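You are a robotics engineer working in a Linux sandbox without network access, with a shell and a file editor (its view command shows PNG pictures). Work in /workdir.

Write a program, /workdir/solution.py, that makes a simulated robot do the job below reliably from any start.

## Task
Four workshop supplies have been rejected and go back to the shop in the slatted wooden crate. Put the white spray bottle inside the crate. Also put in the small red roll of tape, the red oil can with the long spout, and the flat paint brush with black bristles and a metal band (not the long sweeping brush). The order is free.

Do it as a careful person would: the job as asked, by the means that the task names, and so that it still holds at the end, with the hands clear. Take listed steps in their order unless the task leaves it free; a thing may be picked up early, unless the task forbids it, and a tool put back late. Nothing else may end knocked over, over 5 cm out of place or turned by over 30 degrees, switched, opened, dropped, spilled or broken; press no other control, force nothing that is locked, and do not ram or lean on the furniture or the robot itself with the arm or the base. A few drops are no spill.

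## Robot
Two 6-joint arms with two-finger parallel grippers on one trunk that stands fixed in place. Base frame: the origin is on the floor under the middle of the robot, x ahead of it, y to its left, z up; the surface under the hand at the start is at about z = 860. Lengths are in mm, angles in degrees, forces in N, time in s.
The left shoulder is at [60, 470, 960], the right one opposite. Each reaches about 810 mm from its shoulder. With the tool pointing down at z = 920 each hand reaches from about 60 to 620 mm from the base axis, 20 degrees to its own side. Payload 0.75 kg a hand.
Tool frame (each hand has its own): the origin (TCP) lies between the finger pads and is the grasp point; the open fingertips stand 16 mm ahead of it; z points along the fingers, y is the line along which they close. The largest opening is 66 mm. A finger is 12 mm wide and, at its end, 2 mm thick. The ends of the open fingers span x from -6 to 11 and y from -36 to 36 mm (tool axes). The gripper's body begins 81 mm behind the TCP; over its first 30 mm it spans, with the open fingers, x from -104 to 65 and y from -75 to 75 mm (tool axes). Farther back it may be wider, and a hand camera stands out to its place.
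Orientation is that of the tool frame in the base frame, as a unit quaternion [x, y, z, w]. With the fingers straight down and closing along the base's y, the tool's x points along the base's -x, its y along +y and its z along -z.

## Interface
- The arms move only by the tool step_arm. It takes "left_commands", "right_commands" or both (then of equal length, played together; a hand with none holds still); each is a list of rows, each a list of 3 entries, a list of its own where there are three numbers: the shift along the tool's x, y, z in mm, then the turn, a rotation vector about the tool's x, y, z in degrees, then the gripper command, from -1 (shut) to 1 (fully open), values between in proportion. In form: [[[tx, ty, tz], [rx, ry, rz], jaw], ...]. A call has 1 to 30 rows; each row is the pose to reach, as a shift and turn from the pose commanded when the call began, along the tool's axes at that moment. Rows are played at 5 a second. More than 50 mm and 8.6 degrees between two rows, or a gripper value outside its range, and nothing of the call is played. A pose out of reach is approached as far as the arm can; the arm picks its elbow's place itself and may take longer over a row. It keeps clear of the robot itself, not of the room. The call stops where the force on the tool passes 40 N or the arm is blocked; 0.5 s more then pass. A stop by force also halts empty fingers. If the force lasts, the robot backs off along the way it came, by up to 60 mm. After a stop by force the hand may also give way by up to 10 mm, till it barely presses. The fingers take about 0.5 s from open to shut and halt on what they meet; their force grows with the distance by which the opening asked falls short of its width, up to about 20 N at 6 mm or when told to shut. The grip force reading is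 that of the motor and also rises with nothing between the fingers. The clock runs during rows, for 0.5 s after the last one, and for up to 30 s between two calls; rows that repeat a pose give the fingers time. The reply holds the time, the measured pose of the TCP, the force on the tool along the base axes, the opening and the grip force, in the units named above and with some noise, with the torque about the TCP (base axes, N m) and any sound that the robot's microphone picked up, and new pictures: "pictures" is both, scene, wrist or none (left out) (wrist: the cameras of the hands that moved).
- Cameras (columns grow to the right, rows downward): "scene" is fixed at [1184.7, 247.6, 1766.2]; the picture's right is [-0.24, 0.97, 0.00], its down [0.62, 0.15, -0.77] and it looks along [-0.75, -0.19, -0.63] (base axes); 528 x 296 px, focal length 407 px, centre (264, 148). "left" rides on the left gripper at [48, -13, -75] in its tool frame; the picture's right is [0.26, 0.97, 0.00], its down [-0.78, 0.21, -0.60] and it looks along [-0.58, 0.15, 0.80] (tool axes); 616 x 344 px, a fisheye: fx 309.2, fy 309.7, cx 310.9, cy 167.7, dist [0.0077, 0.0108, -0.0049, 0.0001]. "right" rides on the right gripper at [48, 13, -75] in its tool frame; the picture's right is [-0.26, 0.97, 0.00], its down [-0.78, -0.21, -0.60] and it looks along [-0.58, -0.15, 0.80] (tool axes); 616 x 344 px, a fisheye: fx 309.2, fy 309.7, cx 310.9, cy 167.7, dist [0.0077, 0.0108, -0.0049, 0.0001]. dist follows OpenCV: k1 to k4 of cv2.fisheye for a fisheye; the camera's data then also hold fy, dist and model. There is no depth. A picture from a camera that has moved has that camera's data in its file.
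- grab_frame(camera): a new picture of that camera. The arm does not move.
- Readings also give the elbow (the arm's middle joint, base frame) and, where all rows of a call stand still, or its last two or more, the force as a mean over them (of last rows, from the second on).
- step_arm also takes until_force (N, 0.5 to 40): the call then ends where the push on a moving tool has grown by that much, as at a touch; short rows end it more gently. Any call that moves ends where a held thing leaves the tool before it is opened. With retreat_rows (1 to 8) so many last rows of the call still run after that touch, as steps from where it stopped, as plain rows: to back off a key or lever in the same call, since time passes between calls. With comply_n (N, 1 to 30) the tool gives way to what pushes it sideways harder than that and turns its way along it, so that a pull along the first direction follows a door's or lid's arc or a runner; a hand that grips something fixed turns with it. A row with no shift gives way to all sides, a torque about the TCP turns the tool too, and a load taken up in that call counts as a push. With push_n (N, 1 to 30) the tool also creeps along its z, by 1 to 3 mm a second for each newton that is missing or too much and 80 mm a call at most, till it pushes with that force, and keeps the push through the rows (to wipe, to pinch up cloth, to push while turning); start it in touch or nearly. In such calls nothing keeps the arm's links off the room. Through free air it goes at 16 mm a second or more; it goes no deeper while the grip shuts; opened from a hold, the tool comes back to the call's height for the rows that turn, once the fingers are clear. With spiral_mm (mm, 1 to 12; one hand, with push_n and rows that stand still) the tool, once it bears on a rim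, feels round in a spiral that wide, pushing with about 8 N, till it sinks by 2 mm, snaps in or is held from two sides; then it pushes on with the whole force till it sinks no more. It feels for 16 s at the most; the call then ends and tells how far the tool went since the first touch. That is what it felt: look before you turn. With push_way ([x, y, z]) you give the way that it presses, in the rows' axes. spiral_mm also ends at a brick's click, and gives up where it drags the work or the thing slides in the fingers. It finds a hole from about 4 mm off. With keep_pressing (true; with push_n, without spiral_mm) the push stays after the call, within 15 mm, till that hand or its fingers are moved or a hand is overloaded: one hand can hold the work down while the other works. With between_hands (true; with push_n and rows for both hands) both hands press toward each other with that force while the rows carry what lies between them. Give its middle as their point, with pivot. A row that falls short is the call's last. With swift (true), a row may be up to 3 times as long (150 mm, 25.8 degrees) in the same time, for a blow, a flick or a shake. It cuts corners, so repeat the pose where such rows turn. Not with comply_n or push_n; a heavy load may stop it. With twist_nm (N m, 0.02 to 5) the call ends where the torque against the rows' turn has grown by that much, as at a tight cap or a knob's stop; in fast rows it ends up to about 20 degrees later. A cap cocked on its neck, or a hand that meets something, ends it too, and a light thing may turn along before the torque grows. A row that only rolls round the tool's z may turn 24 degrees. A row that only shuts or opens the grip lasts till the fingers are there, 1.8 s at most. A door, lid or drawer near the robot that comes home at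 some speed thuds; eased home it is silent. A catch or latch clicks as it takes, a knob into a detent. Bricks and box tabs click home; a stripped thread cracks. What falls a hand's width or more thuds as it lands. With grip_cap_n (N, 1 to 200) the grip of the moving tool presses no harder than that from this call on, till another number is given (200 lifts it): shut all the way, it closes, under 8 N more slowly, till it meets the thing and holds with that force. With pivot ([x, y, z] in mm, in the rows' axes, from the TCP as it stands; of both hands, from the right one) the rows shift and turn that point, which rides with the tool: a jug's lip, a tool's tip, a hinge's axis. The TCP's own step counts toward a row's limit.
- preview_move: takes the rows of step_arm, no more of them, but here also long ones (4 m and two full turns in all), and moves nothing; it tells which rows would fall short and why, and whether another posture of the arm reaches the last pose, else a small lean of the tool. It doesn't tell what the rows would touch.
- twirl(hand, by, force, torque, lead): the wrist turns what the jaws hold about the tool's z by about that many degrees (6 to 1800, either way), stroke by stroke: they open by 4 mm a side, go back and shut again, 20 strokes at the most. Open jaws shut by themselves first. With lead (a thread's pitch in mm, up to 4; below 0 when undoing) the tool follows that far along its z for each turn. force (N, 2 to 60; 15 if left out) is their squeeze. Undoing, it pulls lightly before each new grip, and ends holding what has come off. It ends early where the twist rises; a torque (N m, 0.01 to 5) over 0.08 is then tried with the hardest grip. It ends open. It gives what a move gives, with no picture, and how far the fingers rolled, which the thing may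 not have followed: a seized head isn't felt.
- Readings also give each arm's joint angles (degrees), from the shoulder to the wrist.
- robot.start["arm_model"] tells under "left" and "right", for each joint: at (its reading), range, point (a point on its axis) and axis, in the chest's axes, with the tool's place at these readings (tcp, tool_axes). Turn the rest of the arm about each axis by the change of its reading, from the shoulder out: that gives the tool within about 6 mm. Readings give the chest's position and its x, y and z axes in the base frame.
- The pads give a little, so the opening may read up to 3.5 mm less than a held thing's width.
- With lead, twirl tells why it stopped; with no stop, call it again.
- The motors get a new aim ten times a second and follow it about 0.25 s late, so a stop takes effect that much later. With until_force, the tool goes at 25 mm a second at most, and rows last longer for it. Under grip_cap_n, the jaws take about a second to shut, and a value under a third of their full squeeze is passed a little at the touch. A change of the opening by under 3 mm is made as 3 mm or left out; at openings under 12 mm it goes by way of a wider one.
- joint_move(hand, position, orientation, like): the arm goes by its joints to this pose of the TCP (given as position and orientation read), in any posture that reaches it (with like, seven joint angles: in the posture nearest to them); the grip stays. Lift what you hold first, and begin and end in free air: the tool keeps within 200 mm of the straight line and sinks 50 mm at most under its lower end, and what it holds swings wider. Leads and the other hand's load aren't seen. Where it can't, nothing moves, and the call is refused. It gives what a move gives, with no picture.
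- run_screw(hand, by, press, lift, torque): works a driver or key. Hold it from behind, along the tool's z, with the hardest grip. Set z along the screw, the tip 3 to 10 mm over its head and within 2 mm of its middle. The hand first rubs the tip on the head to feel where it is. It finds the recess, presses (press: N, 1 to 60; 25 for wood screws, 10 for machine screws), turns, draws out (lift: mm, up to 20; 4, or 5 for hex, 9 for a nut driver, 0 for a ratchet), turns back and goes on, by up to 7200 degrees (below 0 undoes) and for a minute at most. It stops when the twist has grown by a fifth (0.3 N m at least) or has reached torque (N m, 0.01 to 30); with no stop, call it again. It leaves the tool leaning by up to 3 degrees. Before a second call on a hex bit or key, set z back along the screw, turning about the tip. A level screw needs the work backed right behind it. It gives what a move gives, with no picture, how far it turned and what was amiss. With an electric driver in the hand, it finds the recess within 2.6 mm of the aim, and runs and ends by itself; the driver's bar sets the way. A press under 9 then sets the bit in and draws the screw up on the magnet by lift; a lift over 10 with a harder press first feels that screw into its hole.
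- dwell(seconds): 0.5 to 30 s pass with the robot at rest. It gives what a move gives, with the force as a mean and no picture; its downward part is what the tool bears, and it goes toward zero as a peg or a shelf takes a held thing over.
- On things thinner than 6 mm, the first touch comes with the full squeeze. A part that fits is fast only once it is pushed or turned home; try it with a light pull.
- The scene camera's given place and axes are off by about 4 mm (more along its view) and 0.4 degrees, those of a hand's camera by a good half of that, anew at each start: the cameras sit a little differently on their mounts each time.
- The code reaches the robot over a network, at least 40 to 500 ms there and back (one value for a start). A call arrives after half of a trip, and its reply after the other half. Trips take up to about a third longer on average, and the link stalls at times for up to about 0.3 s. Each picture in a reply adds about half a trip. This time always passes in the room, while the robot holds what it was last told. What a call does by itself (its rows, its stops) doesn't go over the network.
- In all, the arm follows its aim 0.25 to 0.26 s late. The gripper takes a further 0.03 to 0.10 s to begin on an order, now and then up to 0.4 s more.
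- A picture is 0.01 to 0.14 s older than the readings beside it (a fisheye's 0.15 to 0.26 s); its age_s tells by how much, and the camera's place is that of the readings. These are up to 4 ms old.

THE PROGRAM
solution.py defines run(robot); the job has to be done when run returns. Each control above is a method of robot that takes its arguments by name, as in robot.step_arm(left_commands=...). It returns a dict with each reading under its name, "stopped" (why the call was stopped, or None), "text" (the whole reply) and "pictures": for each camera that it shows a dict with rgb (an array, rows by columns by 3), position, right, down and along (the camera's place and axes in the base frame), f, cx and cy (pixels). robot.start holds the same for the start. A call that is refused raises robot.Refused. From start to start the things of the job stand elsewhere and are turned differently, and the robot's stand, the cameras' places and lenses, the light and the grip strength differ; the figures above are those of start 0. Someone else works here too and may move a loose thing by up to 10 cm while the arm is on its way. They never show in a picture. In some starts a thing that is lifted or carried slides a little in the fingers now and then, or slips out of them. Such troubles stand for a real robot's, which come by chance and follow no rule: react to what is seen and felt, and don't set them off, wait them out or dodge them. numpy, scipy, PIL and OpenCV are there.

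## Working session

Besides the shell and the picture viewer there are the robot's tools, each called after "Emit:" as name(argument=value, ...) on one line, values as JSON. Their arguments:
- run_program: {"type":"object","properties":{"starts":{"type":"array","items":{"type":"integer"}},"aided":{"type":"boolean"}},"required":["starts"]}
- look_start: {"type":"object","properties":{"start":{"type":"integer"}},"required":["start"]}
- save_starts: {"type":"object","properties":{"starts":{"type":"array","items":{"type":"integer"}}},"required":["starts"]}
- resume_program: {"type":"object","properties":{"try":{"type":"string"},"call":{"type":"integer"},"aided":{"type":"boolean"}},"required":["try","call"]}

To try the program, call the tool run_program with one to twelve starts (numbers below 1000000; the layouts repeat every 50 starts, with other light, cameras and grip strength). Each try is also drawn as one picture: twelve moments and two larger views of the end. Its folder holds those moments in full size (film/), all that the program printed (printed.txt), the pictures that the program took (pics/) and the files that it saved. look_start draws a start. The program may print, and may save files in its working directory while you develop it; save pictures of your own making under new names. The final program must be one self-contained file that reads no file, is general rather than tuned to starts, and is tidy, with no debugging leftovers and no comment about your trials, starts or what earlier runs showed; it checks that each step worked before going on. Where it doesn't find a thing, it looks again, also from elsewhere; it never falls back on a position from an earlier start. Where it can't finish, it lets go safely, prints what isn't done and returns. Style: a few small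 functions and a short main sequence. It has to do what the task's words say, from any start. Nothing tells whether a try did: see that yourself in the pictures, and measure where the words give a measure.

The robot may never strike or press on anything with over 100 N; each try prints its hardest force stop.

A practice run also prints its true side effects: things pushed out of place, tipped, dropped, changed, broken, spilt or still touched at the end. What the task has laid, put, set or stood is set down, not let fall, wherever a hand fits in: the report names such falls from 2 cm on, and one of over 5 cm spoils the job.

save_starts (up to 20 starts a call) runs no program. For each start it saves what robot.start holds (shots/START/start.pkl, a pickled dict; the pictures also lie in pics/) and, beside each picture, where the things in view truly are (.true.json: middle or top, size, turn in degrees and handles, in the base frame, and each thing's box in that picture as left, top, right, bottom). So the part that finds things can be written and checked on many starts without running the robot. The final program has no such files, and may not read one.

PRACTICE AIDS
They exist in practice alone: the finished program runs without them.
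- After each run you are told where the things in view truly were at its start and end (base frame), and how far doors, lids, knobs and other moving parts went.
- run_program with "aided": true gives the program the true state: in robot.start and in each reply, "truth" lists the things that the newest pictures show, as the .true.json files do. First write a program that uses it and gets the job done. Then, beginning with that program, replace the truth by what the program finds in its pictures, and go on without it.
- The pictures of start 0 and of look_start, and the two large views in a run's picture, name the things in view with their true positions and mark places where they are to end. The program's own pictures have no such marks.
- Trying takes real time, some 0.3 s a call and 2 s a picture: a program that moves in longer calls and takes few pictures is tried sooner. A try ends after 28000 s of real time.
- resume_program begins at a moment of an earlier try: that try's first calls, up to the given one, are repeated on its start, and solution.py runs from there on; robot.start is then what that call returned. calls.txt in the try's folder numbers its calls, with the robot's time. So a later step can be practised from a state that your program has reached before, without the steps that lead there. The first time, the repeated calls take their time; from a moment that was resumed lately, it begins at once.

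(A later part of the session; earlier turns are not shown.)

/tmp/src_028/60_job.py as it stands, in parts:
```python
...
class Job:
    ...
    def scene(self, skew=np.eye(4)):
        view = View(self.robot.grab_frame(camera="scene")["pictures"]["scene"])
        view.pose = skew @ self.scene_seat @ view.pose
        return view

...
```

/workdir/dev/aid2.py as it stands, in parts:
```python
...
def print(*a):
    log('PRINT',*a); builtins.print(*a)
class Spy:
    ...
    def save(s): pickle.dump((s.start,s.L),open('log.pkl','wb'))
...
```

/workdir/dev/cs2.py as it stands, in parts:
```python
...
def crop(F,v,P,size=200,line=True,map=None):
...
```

View /tmp/ends.png

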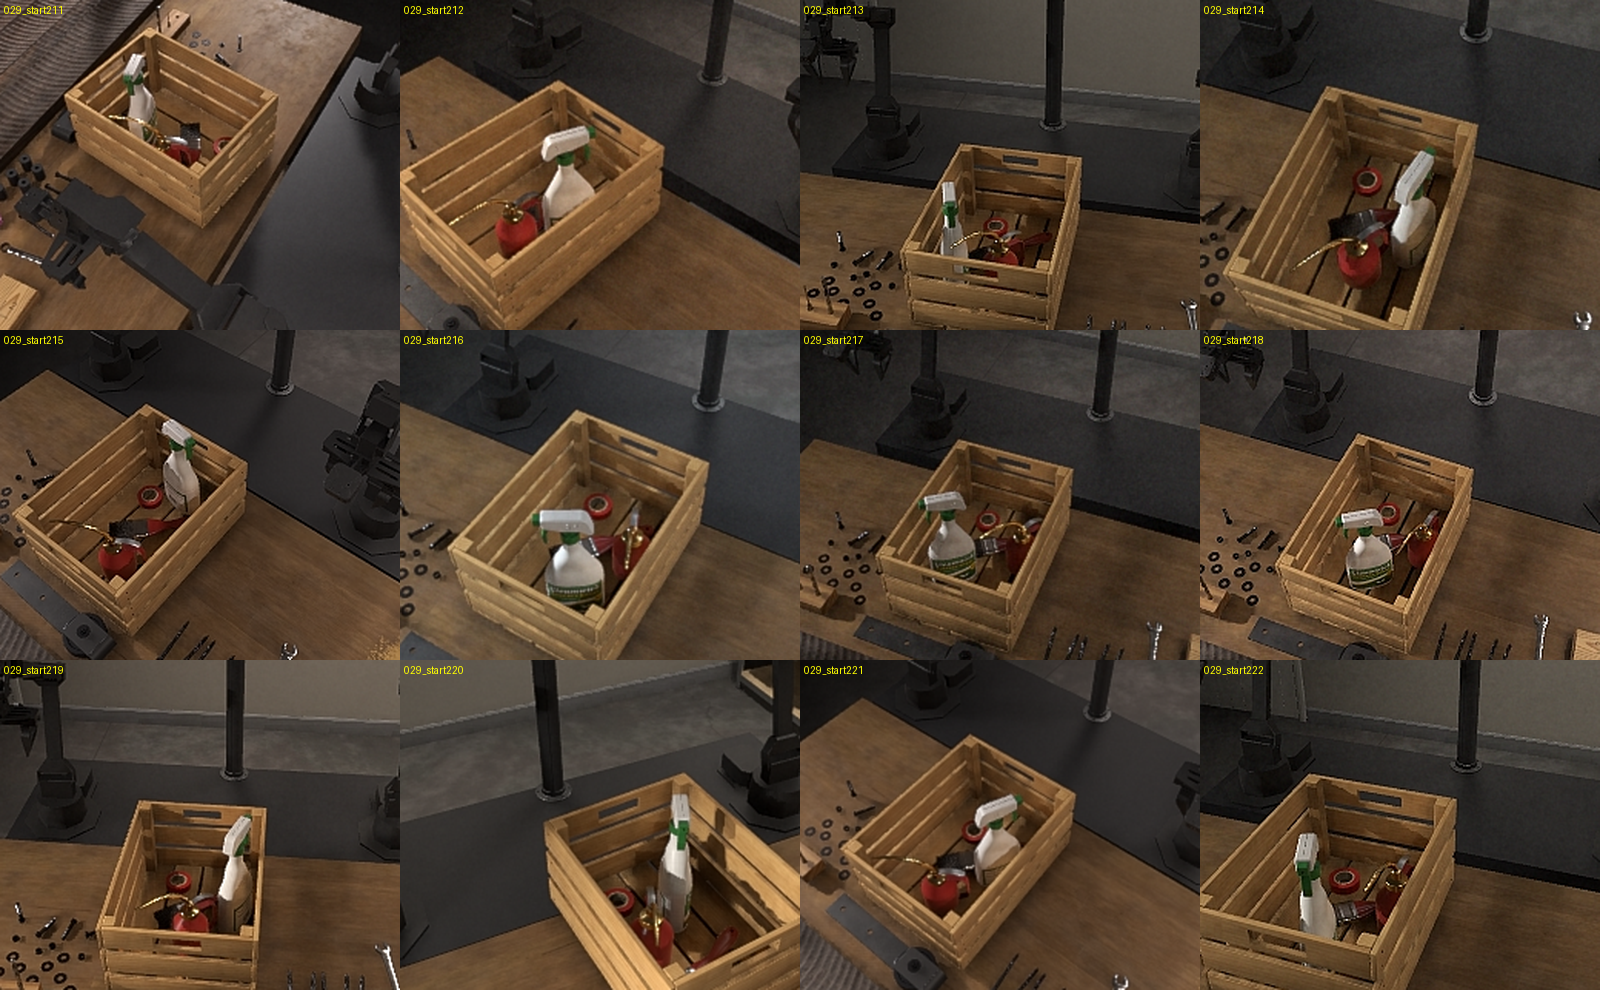

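View /tmp/a.png

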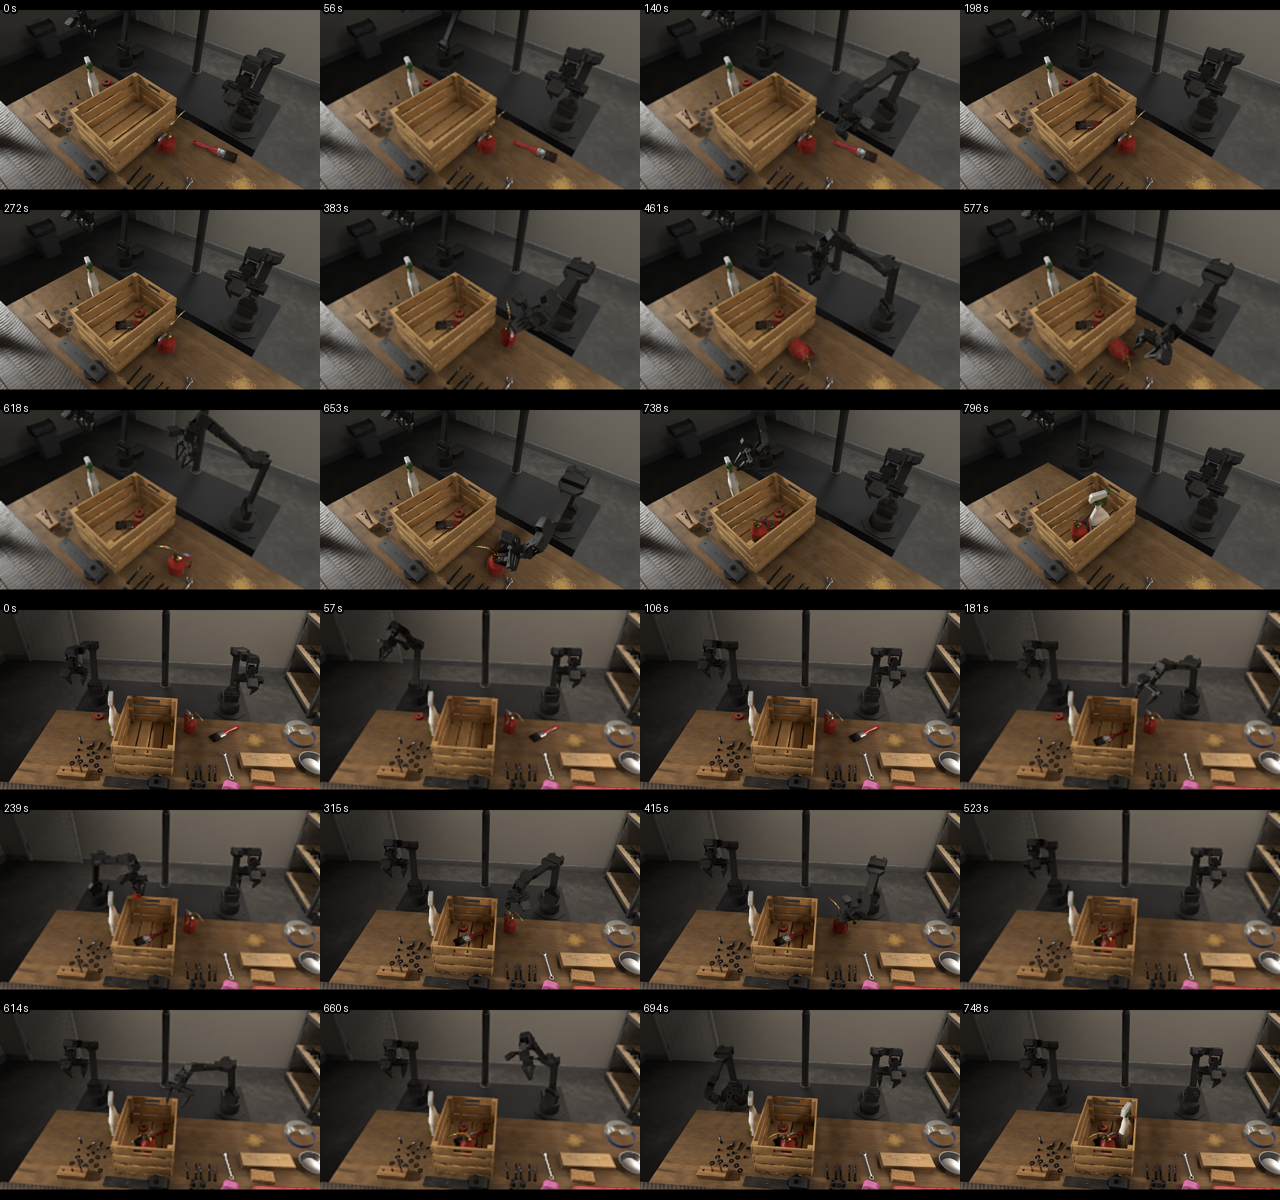

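Emit:
run_program(starts=[223,224,225,226,227,228,229,230,231,232,233,234], aided=false)

```text
start 223: the program ran to its end; ended at 608 s after 249 calls; force stops 0; side effects: none; picture: runs/030_start223/film.png
truly, at the start (base frame, mm): spray bottle middle [413.0, -187.0, 995.0], turned 98.0 degrees; wooden crate middle [470.0, 60.0, 965.0], turned -180.0 degrees; insulating tape middle [332.0, -375.0, 869.0], turned 147.0 degrees; oil can middle [415.0, 316.0, 953.0], turned -27.0 degrees; paint brush middle [321.0, 513.0, 868.0], turned -40.0 degrees; hex bolt middle [482.0, -338.0, 888.0], turned -163.0 degrees; 9/16 inch spanner middle [565.0, 495.0, 864.0], turned -172.0 degrees; hex bolt middle [502.0, -273.0, 866.0], turned -109.0 degrees; pine test block middle [535.0, 700.0, 879.0], turned -177.0 degrees; hex bolt middle [503.0, -221.0, 866.0], turned 83.0 degrees; lag screw middle [618.0, 427.0, 866.0], turned -93.0 degrees; flat washer middle [586.0, -322.0, 861.0], turned -169.0 degrees; lag screw middle [618.0, 397.0, 866.0], turned -91.0 degrees
truly, at the end (base frame, mm): spray bottle middle [445.0, 131.0, 1007.0], turned 158.0 degrees; wooden crate middle [470.0, 60.0, 965.0], turned 180.0 degrees; insulating tape middle [336.0, 19.0, 881.0], turned -101.0 degrees; oil can middle [454.0, -30.0, 965.0], turned 159.0 degrees; paint brush middle [455.0, 58.0, 880.0], turned -28.0 degrees; hex bolt middle [482.0, -338.0, 888.0], turned -163.0 degrees; spray bottle trigger middle [479.0, 118.0, 1097.0], turned to -0.0 degrees (shut 0.0, open 20.0); 9/16 inch spanner middle [565.0, 495.0, 864.0], turned -172.0 degrees; hex nut middle [538.0, -332.0, 864.0], turned 180.0 degrees; hex bolt middle [502.0, -273.0, 866.0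], turned -109.0 degrees
truly, parts that move: spray bottle trigger turns from 0 (shut) to 20 (open) degrees: -0 at the start, -0 to -0 on the way, -0 at the end; hanger wheel turns from 0 (shut) to 360 (open) degrees: 0 at the start, 0 to 0 on the way, 0 at the end
The paint brush is in the crate.
The roll of tape is in the crate.
The oil can is in the crate.
The spray bottle is in the crate.

start 224: the program ran to its end; ended at 451 s after 213 calls; force stops 0; side effects: none; picture: runs/030_start224/film.png
truly, at the start (base frame, mm): spray bottle middle [292.0, -264.0, 995.0], turned 5.0 degrees; wooden crate middle [384.0, -12.0, 965.0], turned 3.0 degrees; insulating tape middle [413.0, -494.0, 869.0], turned 102.0 degrees; oil can middle [400.0, 218.0, 953.0], turned -179.0 degrees; paint brush middle [317.0, 439.0, 868.0], turned -58.0 degrees; spray bottle trigger middle [255.0, -268.0, 1085.0], turned to -0.0 degrees (shut 0.0, open 20.0); hex bolt middle [482.0, -438.0, 888.0], turned -163.0 degrees; hex bolt middle [502.0, -373.0, 866.0], turned -109.0 degrees; hex nut middle [538.0, -432.0, 864.0], turned 180.0 degrees; pine test block middle [535.0, 600.0, 879.0], turned -177.0 degrees; 9/16 inch spanner middle [565.0, 395.0, 864.0], turned -172.0 degrees; hex nut middle [551.0, -344.0, 864.0], turned -134.0 degrees; hex nut middle [568.0, -369.0, 864.0], turned -157.0 degrees; flat washer middle [586.0, -422.0, 861.0], turned -169.0 degrees; flat washer middle [578.0, -311.0, 861.0], turned -125.0 degrees; flat washer middle [614.0, -397.0, 861.0], turned -158.0 degrees
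truly, at the end (base frame, mm): spray bottle middle [500.0, 49.0, 1007.0], turned -63.0 degrees; wooden crate middle [384.0, -12.0, 965.0], turned 3.0 degrees; insulating tape middle [274.0, -69.0, 881.0], turned -15.0 degrees; oil can middle [406.0, -61.0, 965.0], turned 149.0 degrees; paint brush middle [330.0, 42.0, 880.0], turned 22.0 degrees; hex bolt middle [482.0, -438.0, 888.0], turned -163.0 degrees; hex bolt middle [502.0, -373.0, 866.0], turned -109.0 degrees; hex nut middle [538.0, -432.0, 864.0], turned 180.0 degrees; pine test block middle [535.0, 600.0, 879.0], turned -177.0 degrees; 9/16 inch spanner middle [565.0, 395.0, 864.0], turned -172.0 degrees; hex nut middle [551.0, -344.0, 864.0], turned -134.0 degrees; hex nut middle [568.0, -369.0, 864.0], turned -157.0 degrees; spray bottle trigger middle [483.0, 81.0, 1097.0], turned to -0.0 degrees (shut 0.0, open 20.0); flat washer middle [586.0, -422.0, 861.0], turned -169.0 degrees
truly, parts that move: spray bottle trigger turns from 0 (shut) to 20 (open) degrees: -0 at the start, -0 to -0 on the way, -0 at the end; hanger wheel turns from 0 (shut) to 360 (open) degrees: 0 at the start, 0 to 0 on the way, 0 at the end
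The paint brush is in the crate.
The roll of tape is in the crate.
The oil can is in the crate.
The spray bottle is in the crate.

start 225: the program ran to its end; ended at 1237 s after 550 calls; force stops 0; side effects: none; picture: runs/030_start225/film.png
truly, at the start (base frame, mm): spray bottle middle [327.0, -374.0, 995.0], turned -37.0 degrees; wooden crate middle [520.0, -90.0, 965.0], turned -180.0 degrees; insulating tape middle [469.0, -425.0, 869.0], turned -73.0 degrees; oil can middle [476.0, 161.0, 953.0], turned -35.0 degrees; paint brush middle [350.0, 310.0, 868.0], turned 172.0 degrees; spray bottle trigger middle [298.0, -352.0, 1085.0], turned to -0.0 degrees (shut 0.0, open 20.0); hex bolt middle [532.0, -488.0, 888.0], turned -163.0 degrees; hex bolt middle [552.0, -423.0, 866.0], turned -109.0 degrees; hex bolt middle [553.0, -371.0, 866.0], turned 83.0 degrees; pine test block middle [585.0, 550.0, 879.0], turned -177.0 degrees; safety goggles middle [370.0, 790.0, 897.0], turned -80.0 degrees; hex nut middle [588.0, -482.0, 864.0], turned 180.0 degrees; hex nut middle [601.0, -394.0, 864.0], turned -134.0 degrees; hex nut middle [618.0, -419.0, 864.0], turned -157.0 degrees; 9/16 inch spanner middle [615.0, 345.0, 864.0], turned -172.0 degrees; flat washer middle [636.0, -472.0, 861.0], turned -169.0 degrees
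truly, at the end (base frame, mm): spray bottle middle [631.0, -117.0, 1007.0], turned -85.0 degrees; wooden crate middle [533.0, -105.0, 965.0], turned -179.0 degrees; insulating tape middle [407.0, -151.0, 881.0], turned 65.0 degrees; oil can middle [400.0, 150.0, 893.0], turned -66.0 degrees; paint brush middle [465.0, -90.0, 880.0], turned -54.0 degrees; hex bolt middle [532.0, -488.0, 888.0], turned -163.0 degrees; hex bolt middle [552.0, -423.0, 866.0], turned -109.0 degrees; hex bolt middle [553.0, -371.0, 866.0], turned 83.0 degrees; pine test block middle [585.0, 550.0, 879.0], turned -177.0 degrees; safety goggles middle [370.0, 790.0, 897.0], turned -80.0 degrees; hex nut middle [588.0, -482.0, 864.0], turned 180.0 degrees
truly, parts that move: spray bottle trigger turns from 0 (shut) to 20 (open) degrees: -0 at the start, -0 to -0 on the way, -0 at the end; hanger wheel turns from 0 (shut) to 360 (open) degrees: 0 at the start, 0 to 0 on the way, 0 at the end
Setback: the paint brush is not in the fingers
Setback: the oil can is not in the fingers
Setback: the oil can seems to have been moved
Setback: the oil can is not in the fingers
The paint brush is in the crate.
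The roll of tape is in the crate.
The oil can is NOT known to be in the crate.
The spray bottle is in the crate.

start 226: the program ran to its end; ended at 775 s after 319 calls; force stops 0; side effects: none; picture: runs/030_start226/film.png
truly, at the start (base frame, mm): spray bottle middle [313.0, -394.0, 995.0], turned 1.0 degrees; wooden crate middle [470.0, -90.0, 965.0], turned -180.0 degrees; insulating tape middle [396.0, -531.0, 869.0], turned 26.0 degrees; oil can middle [419.0, 156.0, 953.0], turned -14.0 degrees; paint brush middle [404.0, 357.0, 868.0], turned -95.0 degrees; spray bottle trigger middle [276.0, -395.0, 1085.0], turned to -0.0 degrees (shut 0.0, open 20.0); hex bolt middle [482.0, -488.0, 888.0], turned -163.0 degrees; hex bolt middle [502.0, -423.0, 866.0], turned -109.0 degrees; hex bolt middle [503.0, -371.0, 866.0], turned 83.0 degrees; pine test block middle [535.0, 550.0, 879.0], turned -177.0 degrees; hex nut middle [538.0, -482.0, 864.0], turned 180.0 degrees; hex nut middle [551.0, -394.0, 864.0], turned -134.0 degrees; hex nut middle [568.0, -419.0, 864.0], turned -157.0 degrees; safety goggles middle [320.0, 790.0, 897.0], turned -80.0 degrees; 9/16 inch spanner middle [565.0, 345.0, 864.0], turned -172.0 degrees; flat washer middle [586.0, -472.0, 861.0], turned -169.0 degrees
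truly, at the end (base frame, mm): spray bottle middle [529.0, -81.0, 1007.0], turned -52.0 degrees; wooden crate middle [470.0, -90.0, 965.0], turned 180.0 degrees; insulating tape middle [344.0, -130.0, 881.0], turned -147.0 degrees; oil can middle [453.0, -6.0, 965.0], turned 169.0 degrees; paint brush middle [409.0, -79.0, 880.0], turned -51.0 degrees; hex bolt middle [482.0, -488.0, 888.0], turned -163.0 degrees; hex bolt middle [502.0, -423.0, 866.0], turned -109.0 degrees; hex bolt middle [503.0, -371.0, 866.0], turned 83.0 degrees; pine test block middle [535.0, 550.0, 879.0], turned -177.0 degrees; hex nut middle [538.0, -482.0, 864.0], turned 180.0 degrees; hex nut middle [551.0, -394.0, 864.0], turned -134.0 degrees; hex nut middle [568.0, -419.0, 864.0], turned -157.0 degrees; safety goggles middle [320.0, 790.0, 897.0], turned -80.0 degrees; 9/16 inch spanner middle [565.0, 345.0, 864.0], turned -172.0 degrees; flat washer middle [586.0, -472.0, 861.0], turned -169.0 degrees
truly, parts that move: spray bottle trigger turns from 0 (shut) to 20 (open) degrees: -0 at the start, -0 to -0 on the way, -0 at the end; hanger wheel turns from 0 (shut) to 360 (open) degrees: 0 at the start, 0 to 0 on the way, 0 at the end
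The paint brush is in the crate.
The roll of tape is in the crate.
The oil can is in the crate.
The spray bottle is in the crate.

start 227: the program ran to its end; ended at 479 s after 214 calls; force stops 0; side effects: none; picture: runs/030_start227/film.png
truly, at the start (base frame, mm): spray bottle middle [287.0, -370.0, 995.0], turned -23.0 degrees; wooden crate middle [470.0, -40.0, 965.0], turned -180.0 degrees; insulating tape middle [419.0, -445.0, 869.0], turned -157.0 degrees; oil can middle [496.0, 235.0, 953.0], turned 90.0 degrees; paint brush middle [299.0, 373.0, 868.0], turned 85.0 degrees; spray bottle trigger middle [253.0, -356.0, 1085.0], turned to -0.0 degrees (shut 0.0, open 20.0); hex bolt middle [482.0, -438.0, 888.0], turned -163.0 degrees; hex bolt middle [502.0, -373.0, 866.0], turned -109.0 degrees; hex nut middle [538.0, -432.0, 864.0], turned 180.0 degrees; hex bolt middle [503.0, -321.0, 866.0], turned 83.0 degrees; pine test block middle [535.0, 600.0, 879.0], turned -177.0 degrees; 9/16 inch spanner middle [565.0, 395.0, 864.0], turned -172.0 degrees; hex nut middle [551.0, -344.0, 864.0], turned -134.0 degrees; hex nut middle [568.0, -369.0, 864.0], turned -157.0 degrees; flat washer middle [586.0, -422.0, 861.0], turned -169.0 degrees; flat washer middle [578.0, -311.0, 861.0], turned -125.0 degrees
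truly, at the end (base frame, mm): spray bottle middle [550.0, -38.0, 1007.0], turned -70.0 degrees; wooden crate middle [470.0, -40.0, 965.0], turned 180.0 degrees; insulating tape middle [348.0, -90.0, 881.0], turned -66.0 degrees; oil can middle [475.0, 39.0, 965.0], turned -169.0 degrees; paint brush middle [416.0, -31.0, 880.0], turned -53.0 degrees; hex bolt middle [482.0, -438.0, 888.0], turned -163.0 degrees; hex bolt middle [502.0, -373.0, 866.0], turned -109.0 degrees; hex nut middle [538.0, -432.0, 864.0], turned 180.0 degrees; pine test block middle [535.0, 600.0, 879.0], turned -177.0 degrees; hex bolt middle [503.0, -321.0, 866.0], turned 83.0 degrees; 9/16 inch spanner middle [565.0, 395.0, 864.0], turned -172.0 degrees; hex nut middle [551.0, -344.0, 864.0], turned -134.0 degrees; hex nut middle [568.0, -369.0, 864.0], turned -157.0 degrees; flat washer middle [586.0, -422.0, 861.0], turned -169.0 degrees
truly, parts that move: spray bottle trigger turns from 0 (shut) to 20 (open) degrees: -0 at the start, -0 to -0 on the way, -0 at the end; hanger wheel turns from 0 (shut) to 360 (open) degrees: 0 at the start, 0 to 0 on the way, 0 at the end
The paint brush is in the crate.
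The roll of tape is in the crate.
The oil can is in the crate.
The spray bottle is in the crate.

start 228: the program ran to its end; ended at 474 s after 213 calls; force stops 0; side effects: none; picture: runs/030_start228/film.png
truly, at the start (base frame, mm): spray bottle middle [319.0, -242.0, 995.0], turned -106.0 degrees; wooden crate middle [363.0, 47.0, 965.0], turned 0.0 degrees; insulating tape middle [362.0, -435.0, 869.0], turned -80.0 degrees; oil can middle [440.0, 270.0, 953.0], turned -180.0 degrees; paint brush middle [378.0, 469.0, 868.0], turned 76.0 degrees; spray bottle trigger middle [329.0, -206.0, 1085.0], turned to -0.0 degrees (shut 0.0, open 20.0); hex bolt middle [482.0, -388.0, 888.0], turned -163.0 degrees; hex bolt middle [502.0, -323.0, 866.0], turned -109.0 degrees; hex nut middle [538.0, -382.0, 864.0], turned 180.0 degrees; 9/16 inch spanner middle [565.0, 445.0, 864.0], turned -172.0 degrees; hex bolt middle [503.0, -271.0, 866.0], turned 83.0 degrees; pine test block middle [535.0, 650.0, 879.0], turned -177.0 degrees; flat washer middle [586.0, -372.0, 861.0], turned -169.0 degrees; hex bolt middle [502.0, -204.0, 866.0], turned -143.0 degrees; lag screw middle [618.0, 377.0, 866.0], turned -93.0 degrees; flat washer middle [614.0, -347.0, 861.0], turned -158.0 degrees
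truly, at the end (base frame, mm): spray bottle middle [312.0, 89.0, 1007.0], turned -119.0 degrees; wooden crate middle [363.0, 47.0, 965.0], turned 0.0 degrees; insulating tape middle [245.0, -8.0, 881.0], turned 43.0 degrees; oil can middle [398.0, -12.0, 965.0], turned 167.0 degrees; paint brush middle [448.0, 35.0, 880.0], turned -56.0 degrees; spray bottle trigger middle [329.0, 121.0, 1097.0], turned to -0.0 degrees (shut 0.0, open 20.0); hex bolt middle [482.0, -388.0, 888.0], turned -163.0 degrees; hex bolt middle [502.0, -323.0, 866.0], turned -109.0 degrees; hex nut middle [538.0, -382.0, 864.0], turned 180.0 degrees; 9/16 inch spanner middle [565.0, 445.0, 864.0], turned -172.0 degrees; pine test block middle [535.0, 650.0, 879.0], turned -177.0 degrees; hex bolt middle [503.0, -271.0, 866.0], turned 83.0 degrees
truly, parts that move: spray bottle trigger turns from 0 (shut) to 20 (open) degrees: -0 at the start, -0 to -0 on the way, -0 at the end; hanger wheel turns from 0 (shut) to 360 (open) degrees: 0 at the start, 0 to 0 on the way, 0 at the end
The paint brush is in the crate.
The roll of tape is in the crate.
The oil can is in the crate.
The spray bottle is in the crate.

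start 229: the program ran to its end; ended at 747 s after 279 calls; force stops 0; side effects: none; picture: runs/030_start229/film.png
truly, at the start (base frame, mm): spray bottle middle [357.0, -295.0, 995.0], turned 103.0 degrees; wooden crate middle [470.0, -40.0, 965.0], turned -180.0 degrees; insulating tape middle [353.0, -415.0, 869.0], turned -112.0 degrees; oil can middle [413.0, 202.0, 953.0], turned -5.0 degrees; paint brush middle [326.0, 400.0, 868.0], turned 64.0 degrees; spray bottle trigger middle [365.0, -331.0, 1085.0], turned to -0.0 degrees (shut 0.0, open 20.0); hex bolt middle [482.0, -438.0, 888.0], turned -163.0 degrees; hex bolt middle [502.0, -373.0, 866.0], turned -109.0 degrees; hex nut middle [538.0, -432.0, 864.0], turned 180.0 degrees; hex bolt middle [503.0, -321.0, 866.0], turned 83.0 degrees; pine test block middle [535.0, 600.0, 879.0], turned -177.0 degrees; 9/16 inch spanner middle [565.0, 395.0, 864.0], turned -172.0 degrees; hex nut middle [568.0, -369.0, 864.0], turned -157.0 degrees; flat washer middle [586.0, -422.0, 861.0], turned -169.0 degrees; flat washer middle [614.0, -397.0, 861.0], turned -158.0 degrees; sanding block middle [630.0, 560.0, 875.0], turned -94.0 degrees
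truly, at the end (base frame, mm): spray bottle middle [517.0, -39.0, 1007.0], turned 120.0 degrees; wooden crate middle [470.0, -40.0, 965.0], turned 180.0 degrees; insulating tape middle [346.0, -70.0, 881.0], turned 6.0 degrees; oil can middle [459.0, 45.0, 965.0], turned -177.0 degrees; paint brush middle [414.0, -32.0, 880.0], turned -55.0 degrees; hex bolt middle [482.0, -438.0, 888.0], turned -163.0 degrees; hex bolt middle [502.0, -373.0, 866.0], turned -109.0 degrees; hex nut middle [538.0, -432.0, 864.0], turned 180.0 degrees; hex bolt middle [503.0, -321.0, 866.0], turned 83.0 degrees; pine test block middle [535.0, 600.0, 879.0], turned -177.0 degrees; hex nut middle [551.0, -344.0, 864.0], turned -134.0 degrees; hex nut middle [568.0, -369.0, 864.0], turned -157.0 degrees; 9/16 inch spanner middle [565.0, 395.0, 864.0], turned -172.0 degrees; flat washer middle [586.0, -422.0, 861.0], turned -169.0 degrees
truly, parts that move: spray bottle trigger turns from 0 (shut) to 20 (open) degrees: -0 at the start, -0 to -0 on the way, -0 at the end; hanger wheel turns from 0 (shut) to 360 (open) degrees: 0 at the start, 0 to 0 on the way, 0 at the end
Setback: the oil can is not in the fingers
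The paint brush is in the crate.
The roll of tape is in the crate.
The oil can is in the crate.
The spray bottle is in the crate.

start 230: the program ran to its end; ended at 512 s after 239 calls; force stops 0; side effects: none; picture: runs/030_start230/film.png
truly, at the start (base frame, mm): spray bottle middle [385.0, -221.0, 995.0], turned 113.0 degrees; wooden crate middle [470.0, 10.0, 965.0], turned -180.0 degrees; insulating tape middle [361.0, -406.0, 869.0], turned 92.0 degrees; oil can middle [393.0, 238.0, 953.0], turned 165.0 degrees; paint brush middle [292.0, 437.0, 868.0], turned -126.0 degrees; spray bottle trigger middle [400.0, -255.0, 1085.0], turned to -0.0 degrees (shut 0.0, open 20.0); hex bolt middle [482.0, -388.0, 888.0], turned -163.0 degrees; hex bolt middle [502.0, -323.0, 866.0], turned -109.0 degrees; hex nut middle [538.0, -382.0, 864.0], turned 180.0 degrees; 9/16 inch spanner middle [565.0, 445.0, 864.0], turned -172.0 degrees; hex bolt middle [503.0, -271.0, 866.0], turned 83.0 degrees; pine test block middle [535.0, 650.0, 879.0], turned -177.0 degrees; flat washer middle [586.0, -372.0, 861.0], turned -169.0 degrees; hex nut middle [551.0, -294.0, 864.0], turned -134.0 degrees; hex bolt middle [502.0, -204.0, 866.0], turned -143.0 degrees; lag screw middle [618.0, 377.0, 866.0], turned -93.0 degrees
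truly, at the end (base frame, mm): spray bottle middle [550.0, 20.0, 1007.0], turned 123.0 degrees; wooden crate middle [470.0, 10.0, 965.0], turned 180.0 degrees; insulating tape middle [360.0, -51.0, 881.0], turned 36.0 degrees; oil can middle [467.0, 96.0, 965.0], turned -157.0 degrees; paint brush middle [419.0, 17.0, 880.0], turned -46.0 degrees; hex bolt middle [482.0, -388.0, 888.0], turned -163.0 degrees; hex bolt middle [502.0, -323.0, 866.0], turned -109.0 degrees; 9/16 inch spanner middle [565.0, 445.0, 864.0], turned -172.0 degrees; hex nut middle [538.0, -382.0, 864.0], turned 180.0 degrees; pine test block middle [535.0, 650.0, 879.0], turned -177.0 degrees; hex bolt middle [503.0, -271.0, 866.0], turned 83.0 degrees
truly, parts that move: spray bottle trigger turns from 0 (shut) to 20 (open) degrees: -0 at the start, -0 to -0 on the way, -0 at the end; hanger wheel turns from 0 (shut) to 360 (open) degrees: 0 at the start, 0 to 0 on the way, 0 at the end
Setback: the paint brush seems to have been moved
The paint brush is in the crate.
The roll of tape is in the crate.
The oil can is in the crate.
The spray bottle is in the crate.

start 231: the program ran to its end; ended at 554 s after 249 calls; force stops 0; side effects: none; picture: runs/030_start231/film.png
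truly, at the start (base frame, mm): spray bottle middle [403.0, -250.0, 995.0], turned 167.0 degrees; wooden crate middle [461.0, -8.0, 965.0], turned -179.0 degrees; insulating tape middle [392.0, -519.0, 869.0], turned 173.0 degrees; oil can middle [398.0, 251.0, 953.0], turned -18.0 degrees; paint brush middle [346.0, 443.0, 868.0], turned -113.0 degrees; spray bottle trigger middle [439.0, -258.0, 1085.0], turned to -0.0 degrees (shut 0.0, open 20.0); hex bolt middle [482.0, -438.0, 888.0], turned -163.0 degrees; hex bolt middle [502.0, -373.0, 866.0], turned -109.0 degrees; hex nut middle [538.0, -432.0, 864.0], turned 180.0 degrees; pine test block middle [535.0, 600.0, 879.0], turned -177.0 degrees; 9/16 inch spanner middle [565.0, 395.0, 864.0], turned -172.0 degrees; hex nut middle [551.0, -344.0, 864.0], turned -134.0 degrees; hex nut middle [568.0, -369.0, 864.0], turned -157.0 degrees; flat washer middle [586.0, -422.0, 861.0], turned -169.0 degrees; flat washer middle [578.0, -311.0, 861.0], turned -125.0 degrees; flat washer middle [614.0, -397.0, 861.0], turned -158.0 degrees
truly, at the end (base frame, mm): spray bottle middle [445.0, 74.0, 1007.0], turned 162.0 degrees; wooden crate middle [461.0, -8.0, 965.0], turned -179.0 degrees; insulating tape middle [338.0, -64.0, 881.0], turned 133.0 degrees; oil can middle [551.0, -32.0, 965.0], turned 136.0 degrees; paint brush middle [403.0, 0.0, 880.0], turned -51.0 degrees; hex bolt middle [482.0, -438.0, 888.0], turned -163.0 degrees; hex bolt middle [502.0, -373.0, 866.0], turned -109.0 degrees; hex nut middle [538.0, -432.0, 864.0], turned 180.0 degrees; pine test block middle [535.0, 600.0, 879.0], turned -177.0 degrees; hex nut middle [551.0, -344.0, 864.0], turned -134.0 degrees; 9/16 inch spanner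 middle [565.0, 395.0, 864.0], turned -172.0 degrees; hex nut middle [568.0, -369.0, 864.0], turned -157.0 degrees; flat washer middle [586.0, -422.0, 861.0], turned -169.0 degrees
truly, parts that move: spray bottle trigger turns from 0 (shut) to 20 (open) degrees: -0 at the start, -0 to -0 on the way, -0 at the end; hanger wheel turns from 0 (shut) to 360 (open) degrees: 0 at the start, 0 to 0 on the way, 0 at the end
The paint brush is in the crate.
The roll of tape is in the crate.
The oil can is in the crate.
The spray bottle is in the crate.

start 232: the program ran to its end; ended at 577 s after 268 calls; force stops 0; side effects: none; picture: runs/030_start232/film.png
truly, at the start (base frame, mm): spray bottle middle [378.0, -443.0, 995.0], turned 163.0 degrees; wooden crate middle [470.0, -90.0, 965.0], turned -180.0 degrees; insulating tape middle [385.0, -596.0, 869.0], turned -56.0 degrees; oil can middle [379.0, 166.0, 953.0], turned -155.0 degrees; paint brush middle [291.0, 368.0, 868.0], turned -91.0 degrees; spray bottle trigger middle [413.0, -453.0, 1085.0], turned to -0.0 degrees (shut 0.0, open 20.0); hex bolt middle [482.0, -488.0, 888.0], turned -163.0 degrees; hex bolt middle [502.0, -423.0, 866.0], turned -109.0 degrees; hex bolt middle [503.0, -371.0, 866.0], turned 83.0 degrees; pine test block middle [535.0, 550.0, 879.0], turned -177.0 degrees; hex nut middle [538.0, -482.0, 864.0], turned 180.0 degrees; hex bolt middle [502.0, -304.0, 866.0], turned -143.0 degrees; safety goggles middle [320.0, 790.0, 897.0], turned -80.0 degrees; 9/16 inch spanner middle [565.0, 345.0, 864.0], turned -172.0 degrees; flat washer middle [586.0, -472.0, 861.0], turned -169.0 degrees; flat washer middle [578.0, -361.0, 861.0], turned -125.0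 degrees
truly, at the end (base frame, mm): spray bottle middle [520.0, -36.0, 1007.0], turned -125.0 degrees; wooden crate middle [470.0, -90.0, 965.0], turned -180.0 degrees; insulating tape middle [553.0, -145.0, 881.0], turned 105.0 degrees; oil can middle [344.0, -100.0, 965.0], turned 103.0 degrees; paint brush middle [409.0, -77.0, 880.0], turned -53.0 degrees; hex bolt middle [482.0, -488.0, 888.0], turned -163.0 degrees; hex bolt middle [502.0, -423.0, 866.0], turned -109.0 degrees; hex bolt middle [503.0, -371.0, 866.0], turned 83.0 degrees; hex nut middle [538.0, -482.0, 864.0], turned 180.0 degrees; pine test block middle [535.0, 550.0, 879.0], turned -177.0 degrees; hex bolt middle [502.0, -304.0, 866.0], turned -143.0 degrees; hex nut middle [551.0, -394.0, 864.0], turned -134.0 degrees; hex nut middle [568.0, -419.0, 864.0], turned -157.0 degrees; safety goggles middle [320.0, 790.0, 897.0], turned -80.0 degrees; flat washer middle [586.0, -472.0, 861.0], turned -169.0 degrees; flat washer middle [578.0, -361.0, 861.0], turned -125.0 degrees
truly, parts that move: spray bottle trigger turns from 0 (shut) to 20 (open) degrees: -0 at the start, -0 to -0 on the way, -0 at the end; hanger wheel turns from 0 (shut) to 360 (open) degrees: 0 at the start, 0 to 0 on the way, 0 at the end
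Setback: the paint brush seems to have been moved
Setback: the paint brush is not in the fingers
The paint brush is in the crate.
The roll of tape is in the crate.
The oil can is in the crate.
The spray bottle is in the crate.

start 233: the program ran to its end; ended at 608 s after 250 calls; force stops 0; side effects: none; picture: runs/030_start233/film.png
truly, at the start (base frame, mm): spray bottle middle [347.0, -279.0, 995.0], turned -173.0 degrees; wooden crate middle [455.0, -71.0, 965.0], turned -178.0 degrees; insulating tape middle [305.0, -485.0, 869.0], turned -163.0 degrees; oil can middle [348.0, 148.0, 953.0], turned 3.0 degrees; paint brush middle [379.0, 366.0, 868.0], turned 76.0 degrees; spray bottle trigger middle [384.0, -274.0, 1085.0], turned to -0.0 degrees (shut 0.0, open 20.0); hex bolt middle [482.0, -488.0, 888.0], turned -163.0 degrees; hex bolt middle [502.0, -423.0, 866.0], turned -109.0 degrees; hex bolt middle [503.0, -371.0, 866.0], turned 83.0 degrees; pine test block middle [535.0, 550.0, 879.0], turned -177.0 degrees; hex nut middle [538.0, -482.0, 864.0], turned 180.0 degrees; hex bolt middle [502.0, -304.0, 866.0], turned -143.0 degrees; hex nut middle [551.0, -394.0, 864.0], turned -134.0 degrees; hex nut middle [568.0, -419.0, 864.0], turned -157.0 degrees; safety goggles middle [320.0, 790.0, 897.0], turned -80.0 degrees; 9/16 inch spanner middle [565.0, 345.0, 864.0], turned -172.0 degrees
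truly, at the end (base frame, mm): spray bottle middle [417.0, 17.0, 1007.0], turned 168.0 degrees; wooden crate middle [455.0, -71.0, 965.0], turned -178.0 degrees; insulating tape middle [331.0, -131.0, 881.0], turned 150.0 degrees; oil can middle [519.0, -83.0, 965.0], turned 129.0 degrees; paint brush middle [400.0, -68.0, 880.0], turned -49.0 degrees; hex bolt middle [482.0, -488.0, 888.0], turned -163.0 degrees; hex bolt middle [502.0, -423.0, 866.0], turned -109.0 degrees; hex bolt middle [503.0, -371.0, 866.0], turned 83.0 degrees; pine test block middle [535.0, 550.0, 879.0], turned -177.0 degrees; hex nut middle [538.0, -482.0, 864.0], turned 180.0 degrees; hex bolt middle [502.0, -304.0, 866.0], turned -143.0 degrees; hex nut middle [551.0, -394.0, 864.0], turned -134.0 degrees; hex nut middle [568.0, -419.0, 864.0], turned -157.0 degrees; safety goggles middle [320.0, 790.0, 897.0], turned -80.0 degrees; 9/16 inch spanner middle [565.0, 345.0, 864.0], turned -172.0 degrees
truly, parts that move: spray bottle trigger turns from 0 (shut) to 20 (open) degrees: -0 at the start, -0 to -0 on the way, -0 at the end; hanger wheel turns from 0 (shut) to 360 (open) degrees: 0 at the start, 0 to 0 on the way, 0 at the end
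The paint brush is in the crate.
The roll of tape is in the crate.
The oil can is in the crate.
The spray bottle is in the crate.

start 234: the program ran to its end; ended at 806 s after 354 calls; force stops 1, the hardest at 40 N; side effects: none; picture: runs/030_start234/film.png
truly, at the start (base frame, mm): spray bottle middle [427.0, -298.0, 995.0], turned 98.0 degrees; wooden crate middle [549.0, -36.0, 965.0], turned 0.0 degrees; insulating tape middle [499.0, -436.0, 869.0], turned -58.0 degrees; oil can middle [443.0, 172.0, 953.0], turned -178.0 degrees; paint brush middle [415.0, 383.0, 868.0], turned -3.0 degrees; spray bottle trigger middle [433.0, -335.0, 1085.0], turned to -0.0 degrees (shut 0.0, open 20.0); hex bolt middle [582.0, -438.0, 888.0], turned -163.0 degrees; hex bolt middle [602.0, -373.0, 866.0], turned -109.0 degrees
truly, at the end (base frame, mm): spray bottle middle [542.0, -4.0, 1007.0], turned 129.0 degrees; wooden crate middle [549.0, -36.0, 965.0], turned 0.0 degrees; insulating tape middle [462.0, -120.0, 881.0], turned 1.0 degrees; oil can middle [416.0, -62.0, 965.0], turned 79.0 degrees; paint brush middle [487.0, -24.0, 880.0], turned -53.0 degrees; hex bolt middle [582.0, -438.0, 888.0], turned -163.0 degrees
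truly, parts that move: spray bottle trigger turns from 0 (shut) to 20 (open) degrees: -0 at the start, -0 to -0 on the way, -0 at the end; hanger wheel turns from 0 (shut) to 360 (open) degrees: 0 at the start, 0 to 0 on the way, 0 at the end
Setback: the oil can is not in the fingers
The paint brush is in the crate.
The roll of tape is in the crate.
The oil can is in the crate.
The spray bottle is in the crate.
```

View /workdir/runs/030_start225/film.png

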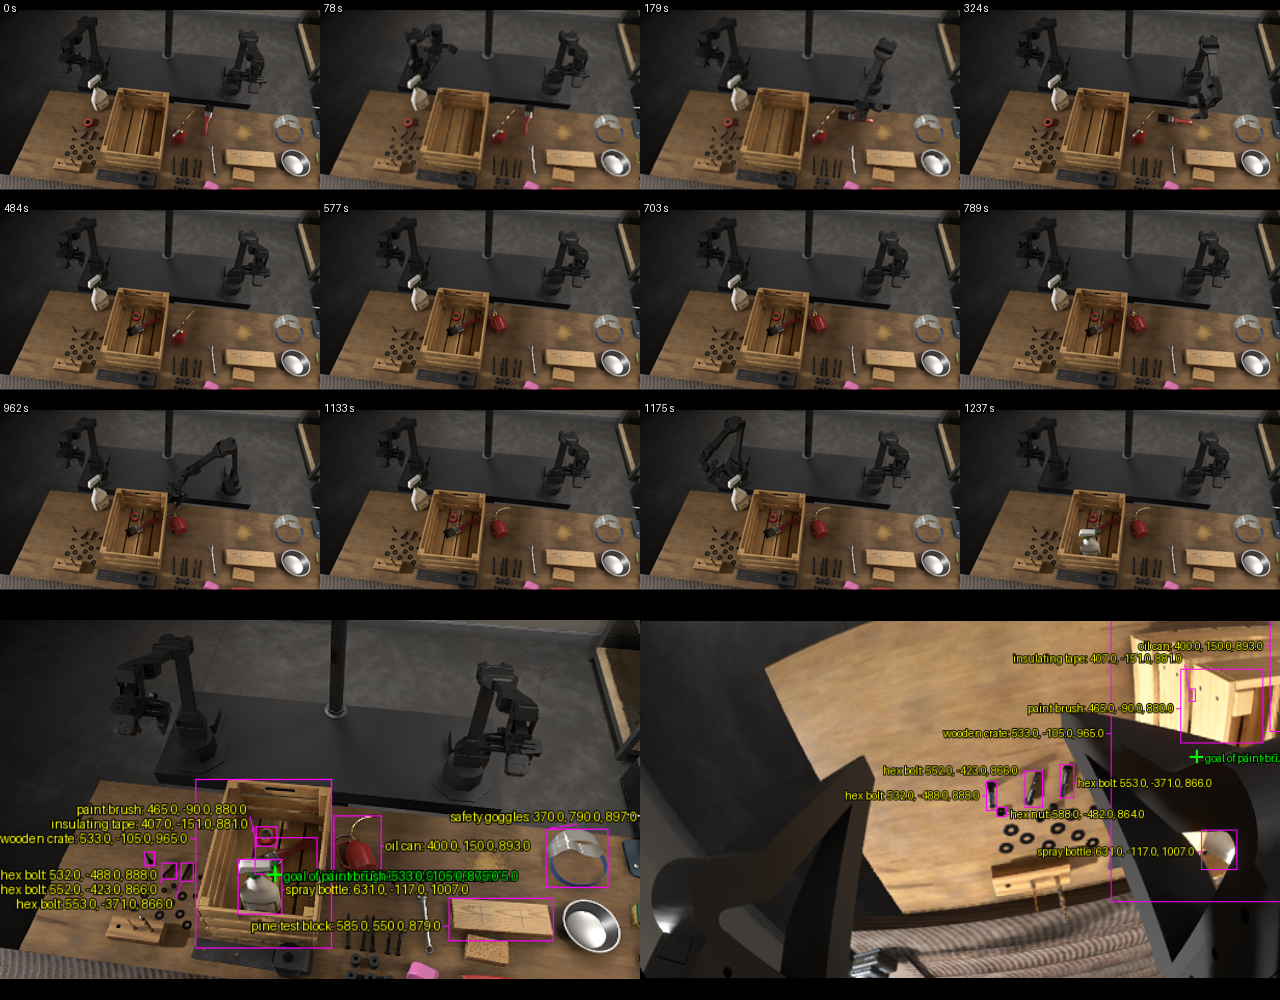

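```bash
cd /workdir && python - <<'E'
import glob,os
from PIL import Image,ImageDraw
F=[f for f in sorted(glob.glob('runs/030_start225/pics/*scene.png')) if int(os.path.basename(f)[:3])>190]
print([os.path.basename(f)[:3] for f in F])
W=Image.new('RGB',(6*260,((len(F)+5)//6)*200))
for k,f in enumerate(F):
    im=Image.open(f).convert('RGB').crop((170,70,430,270)); ImageDraw.Draw(im).text((3,3),os.path.basename(f)[:3],fill='yellow'); W.paste(im,(k%6*260,k//6*200))
W.save('/tmp/a.png')
E
```

```text
['202', '206', '210', '214', '241', '247', '252', '258', '279', '351', '352', '358', '362', '382', '453', '454', '459', '463', '482', '555', '556', '560', '564', '568', '591']
```

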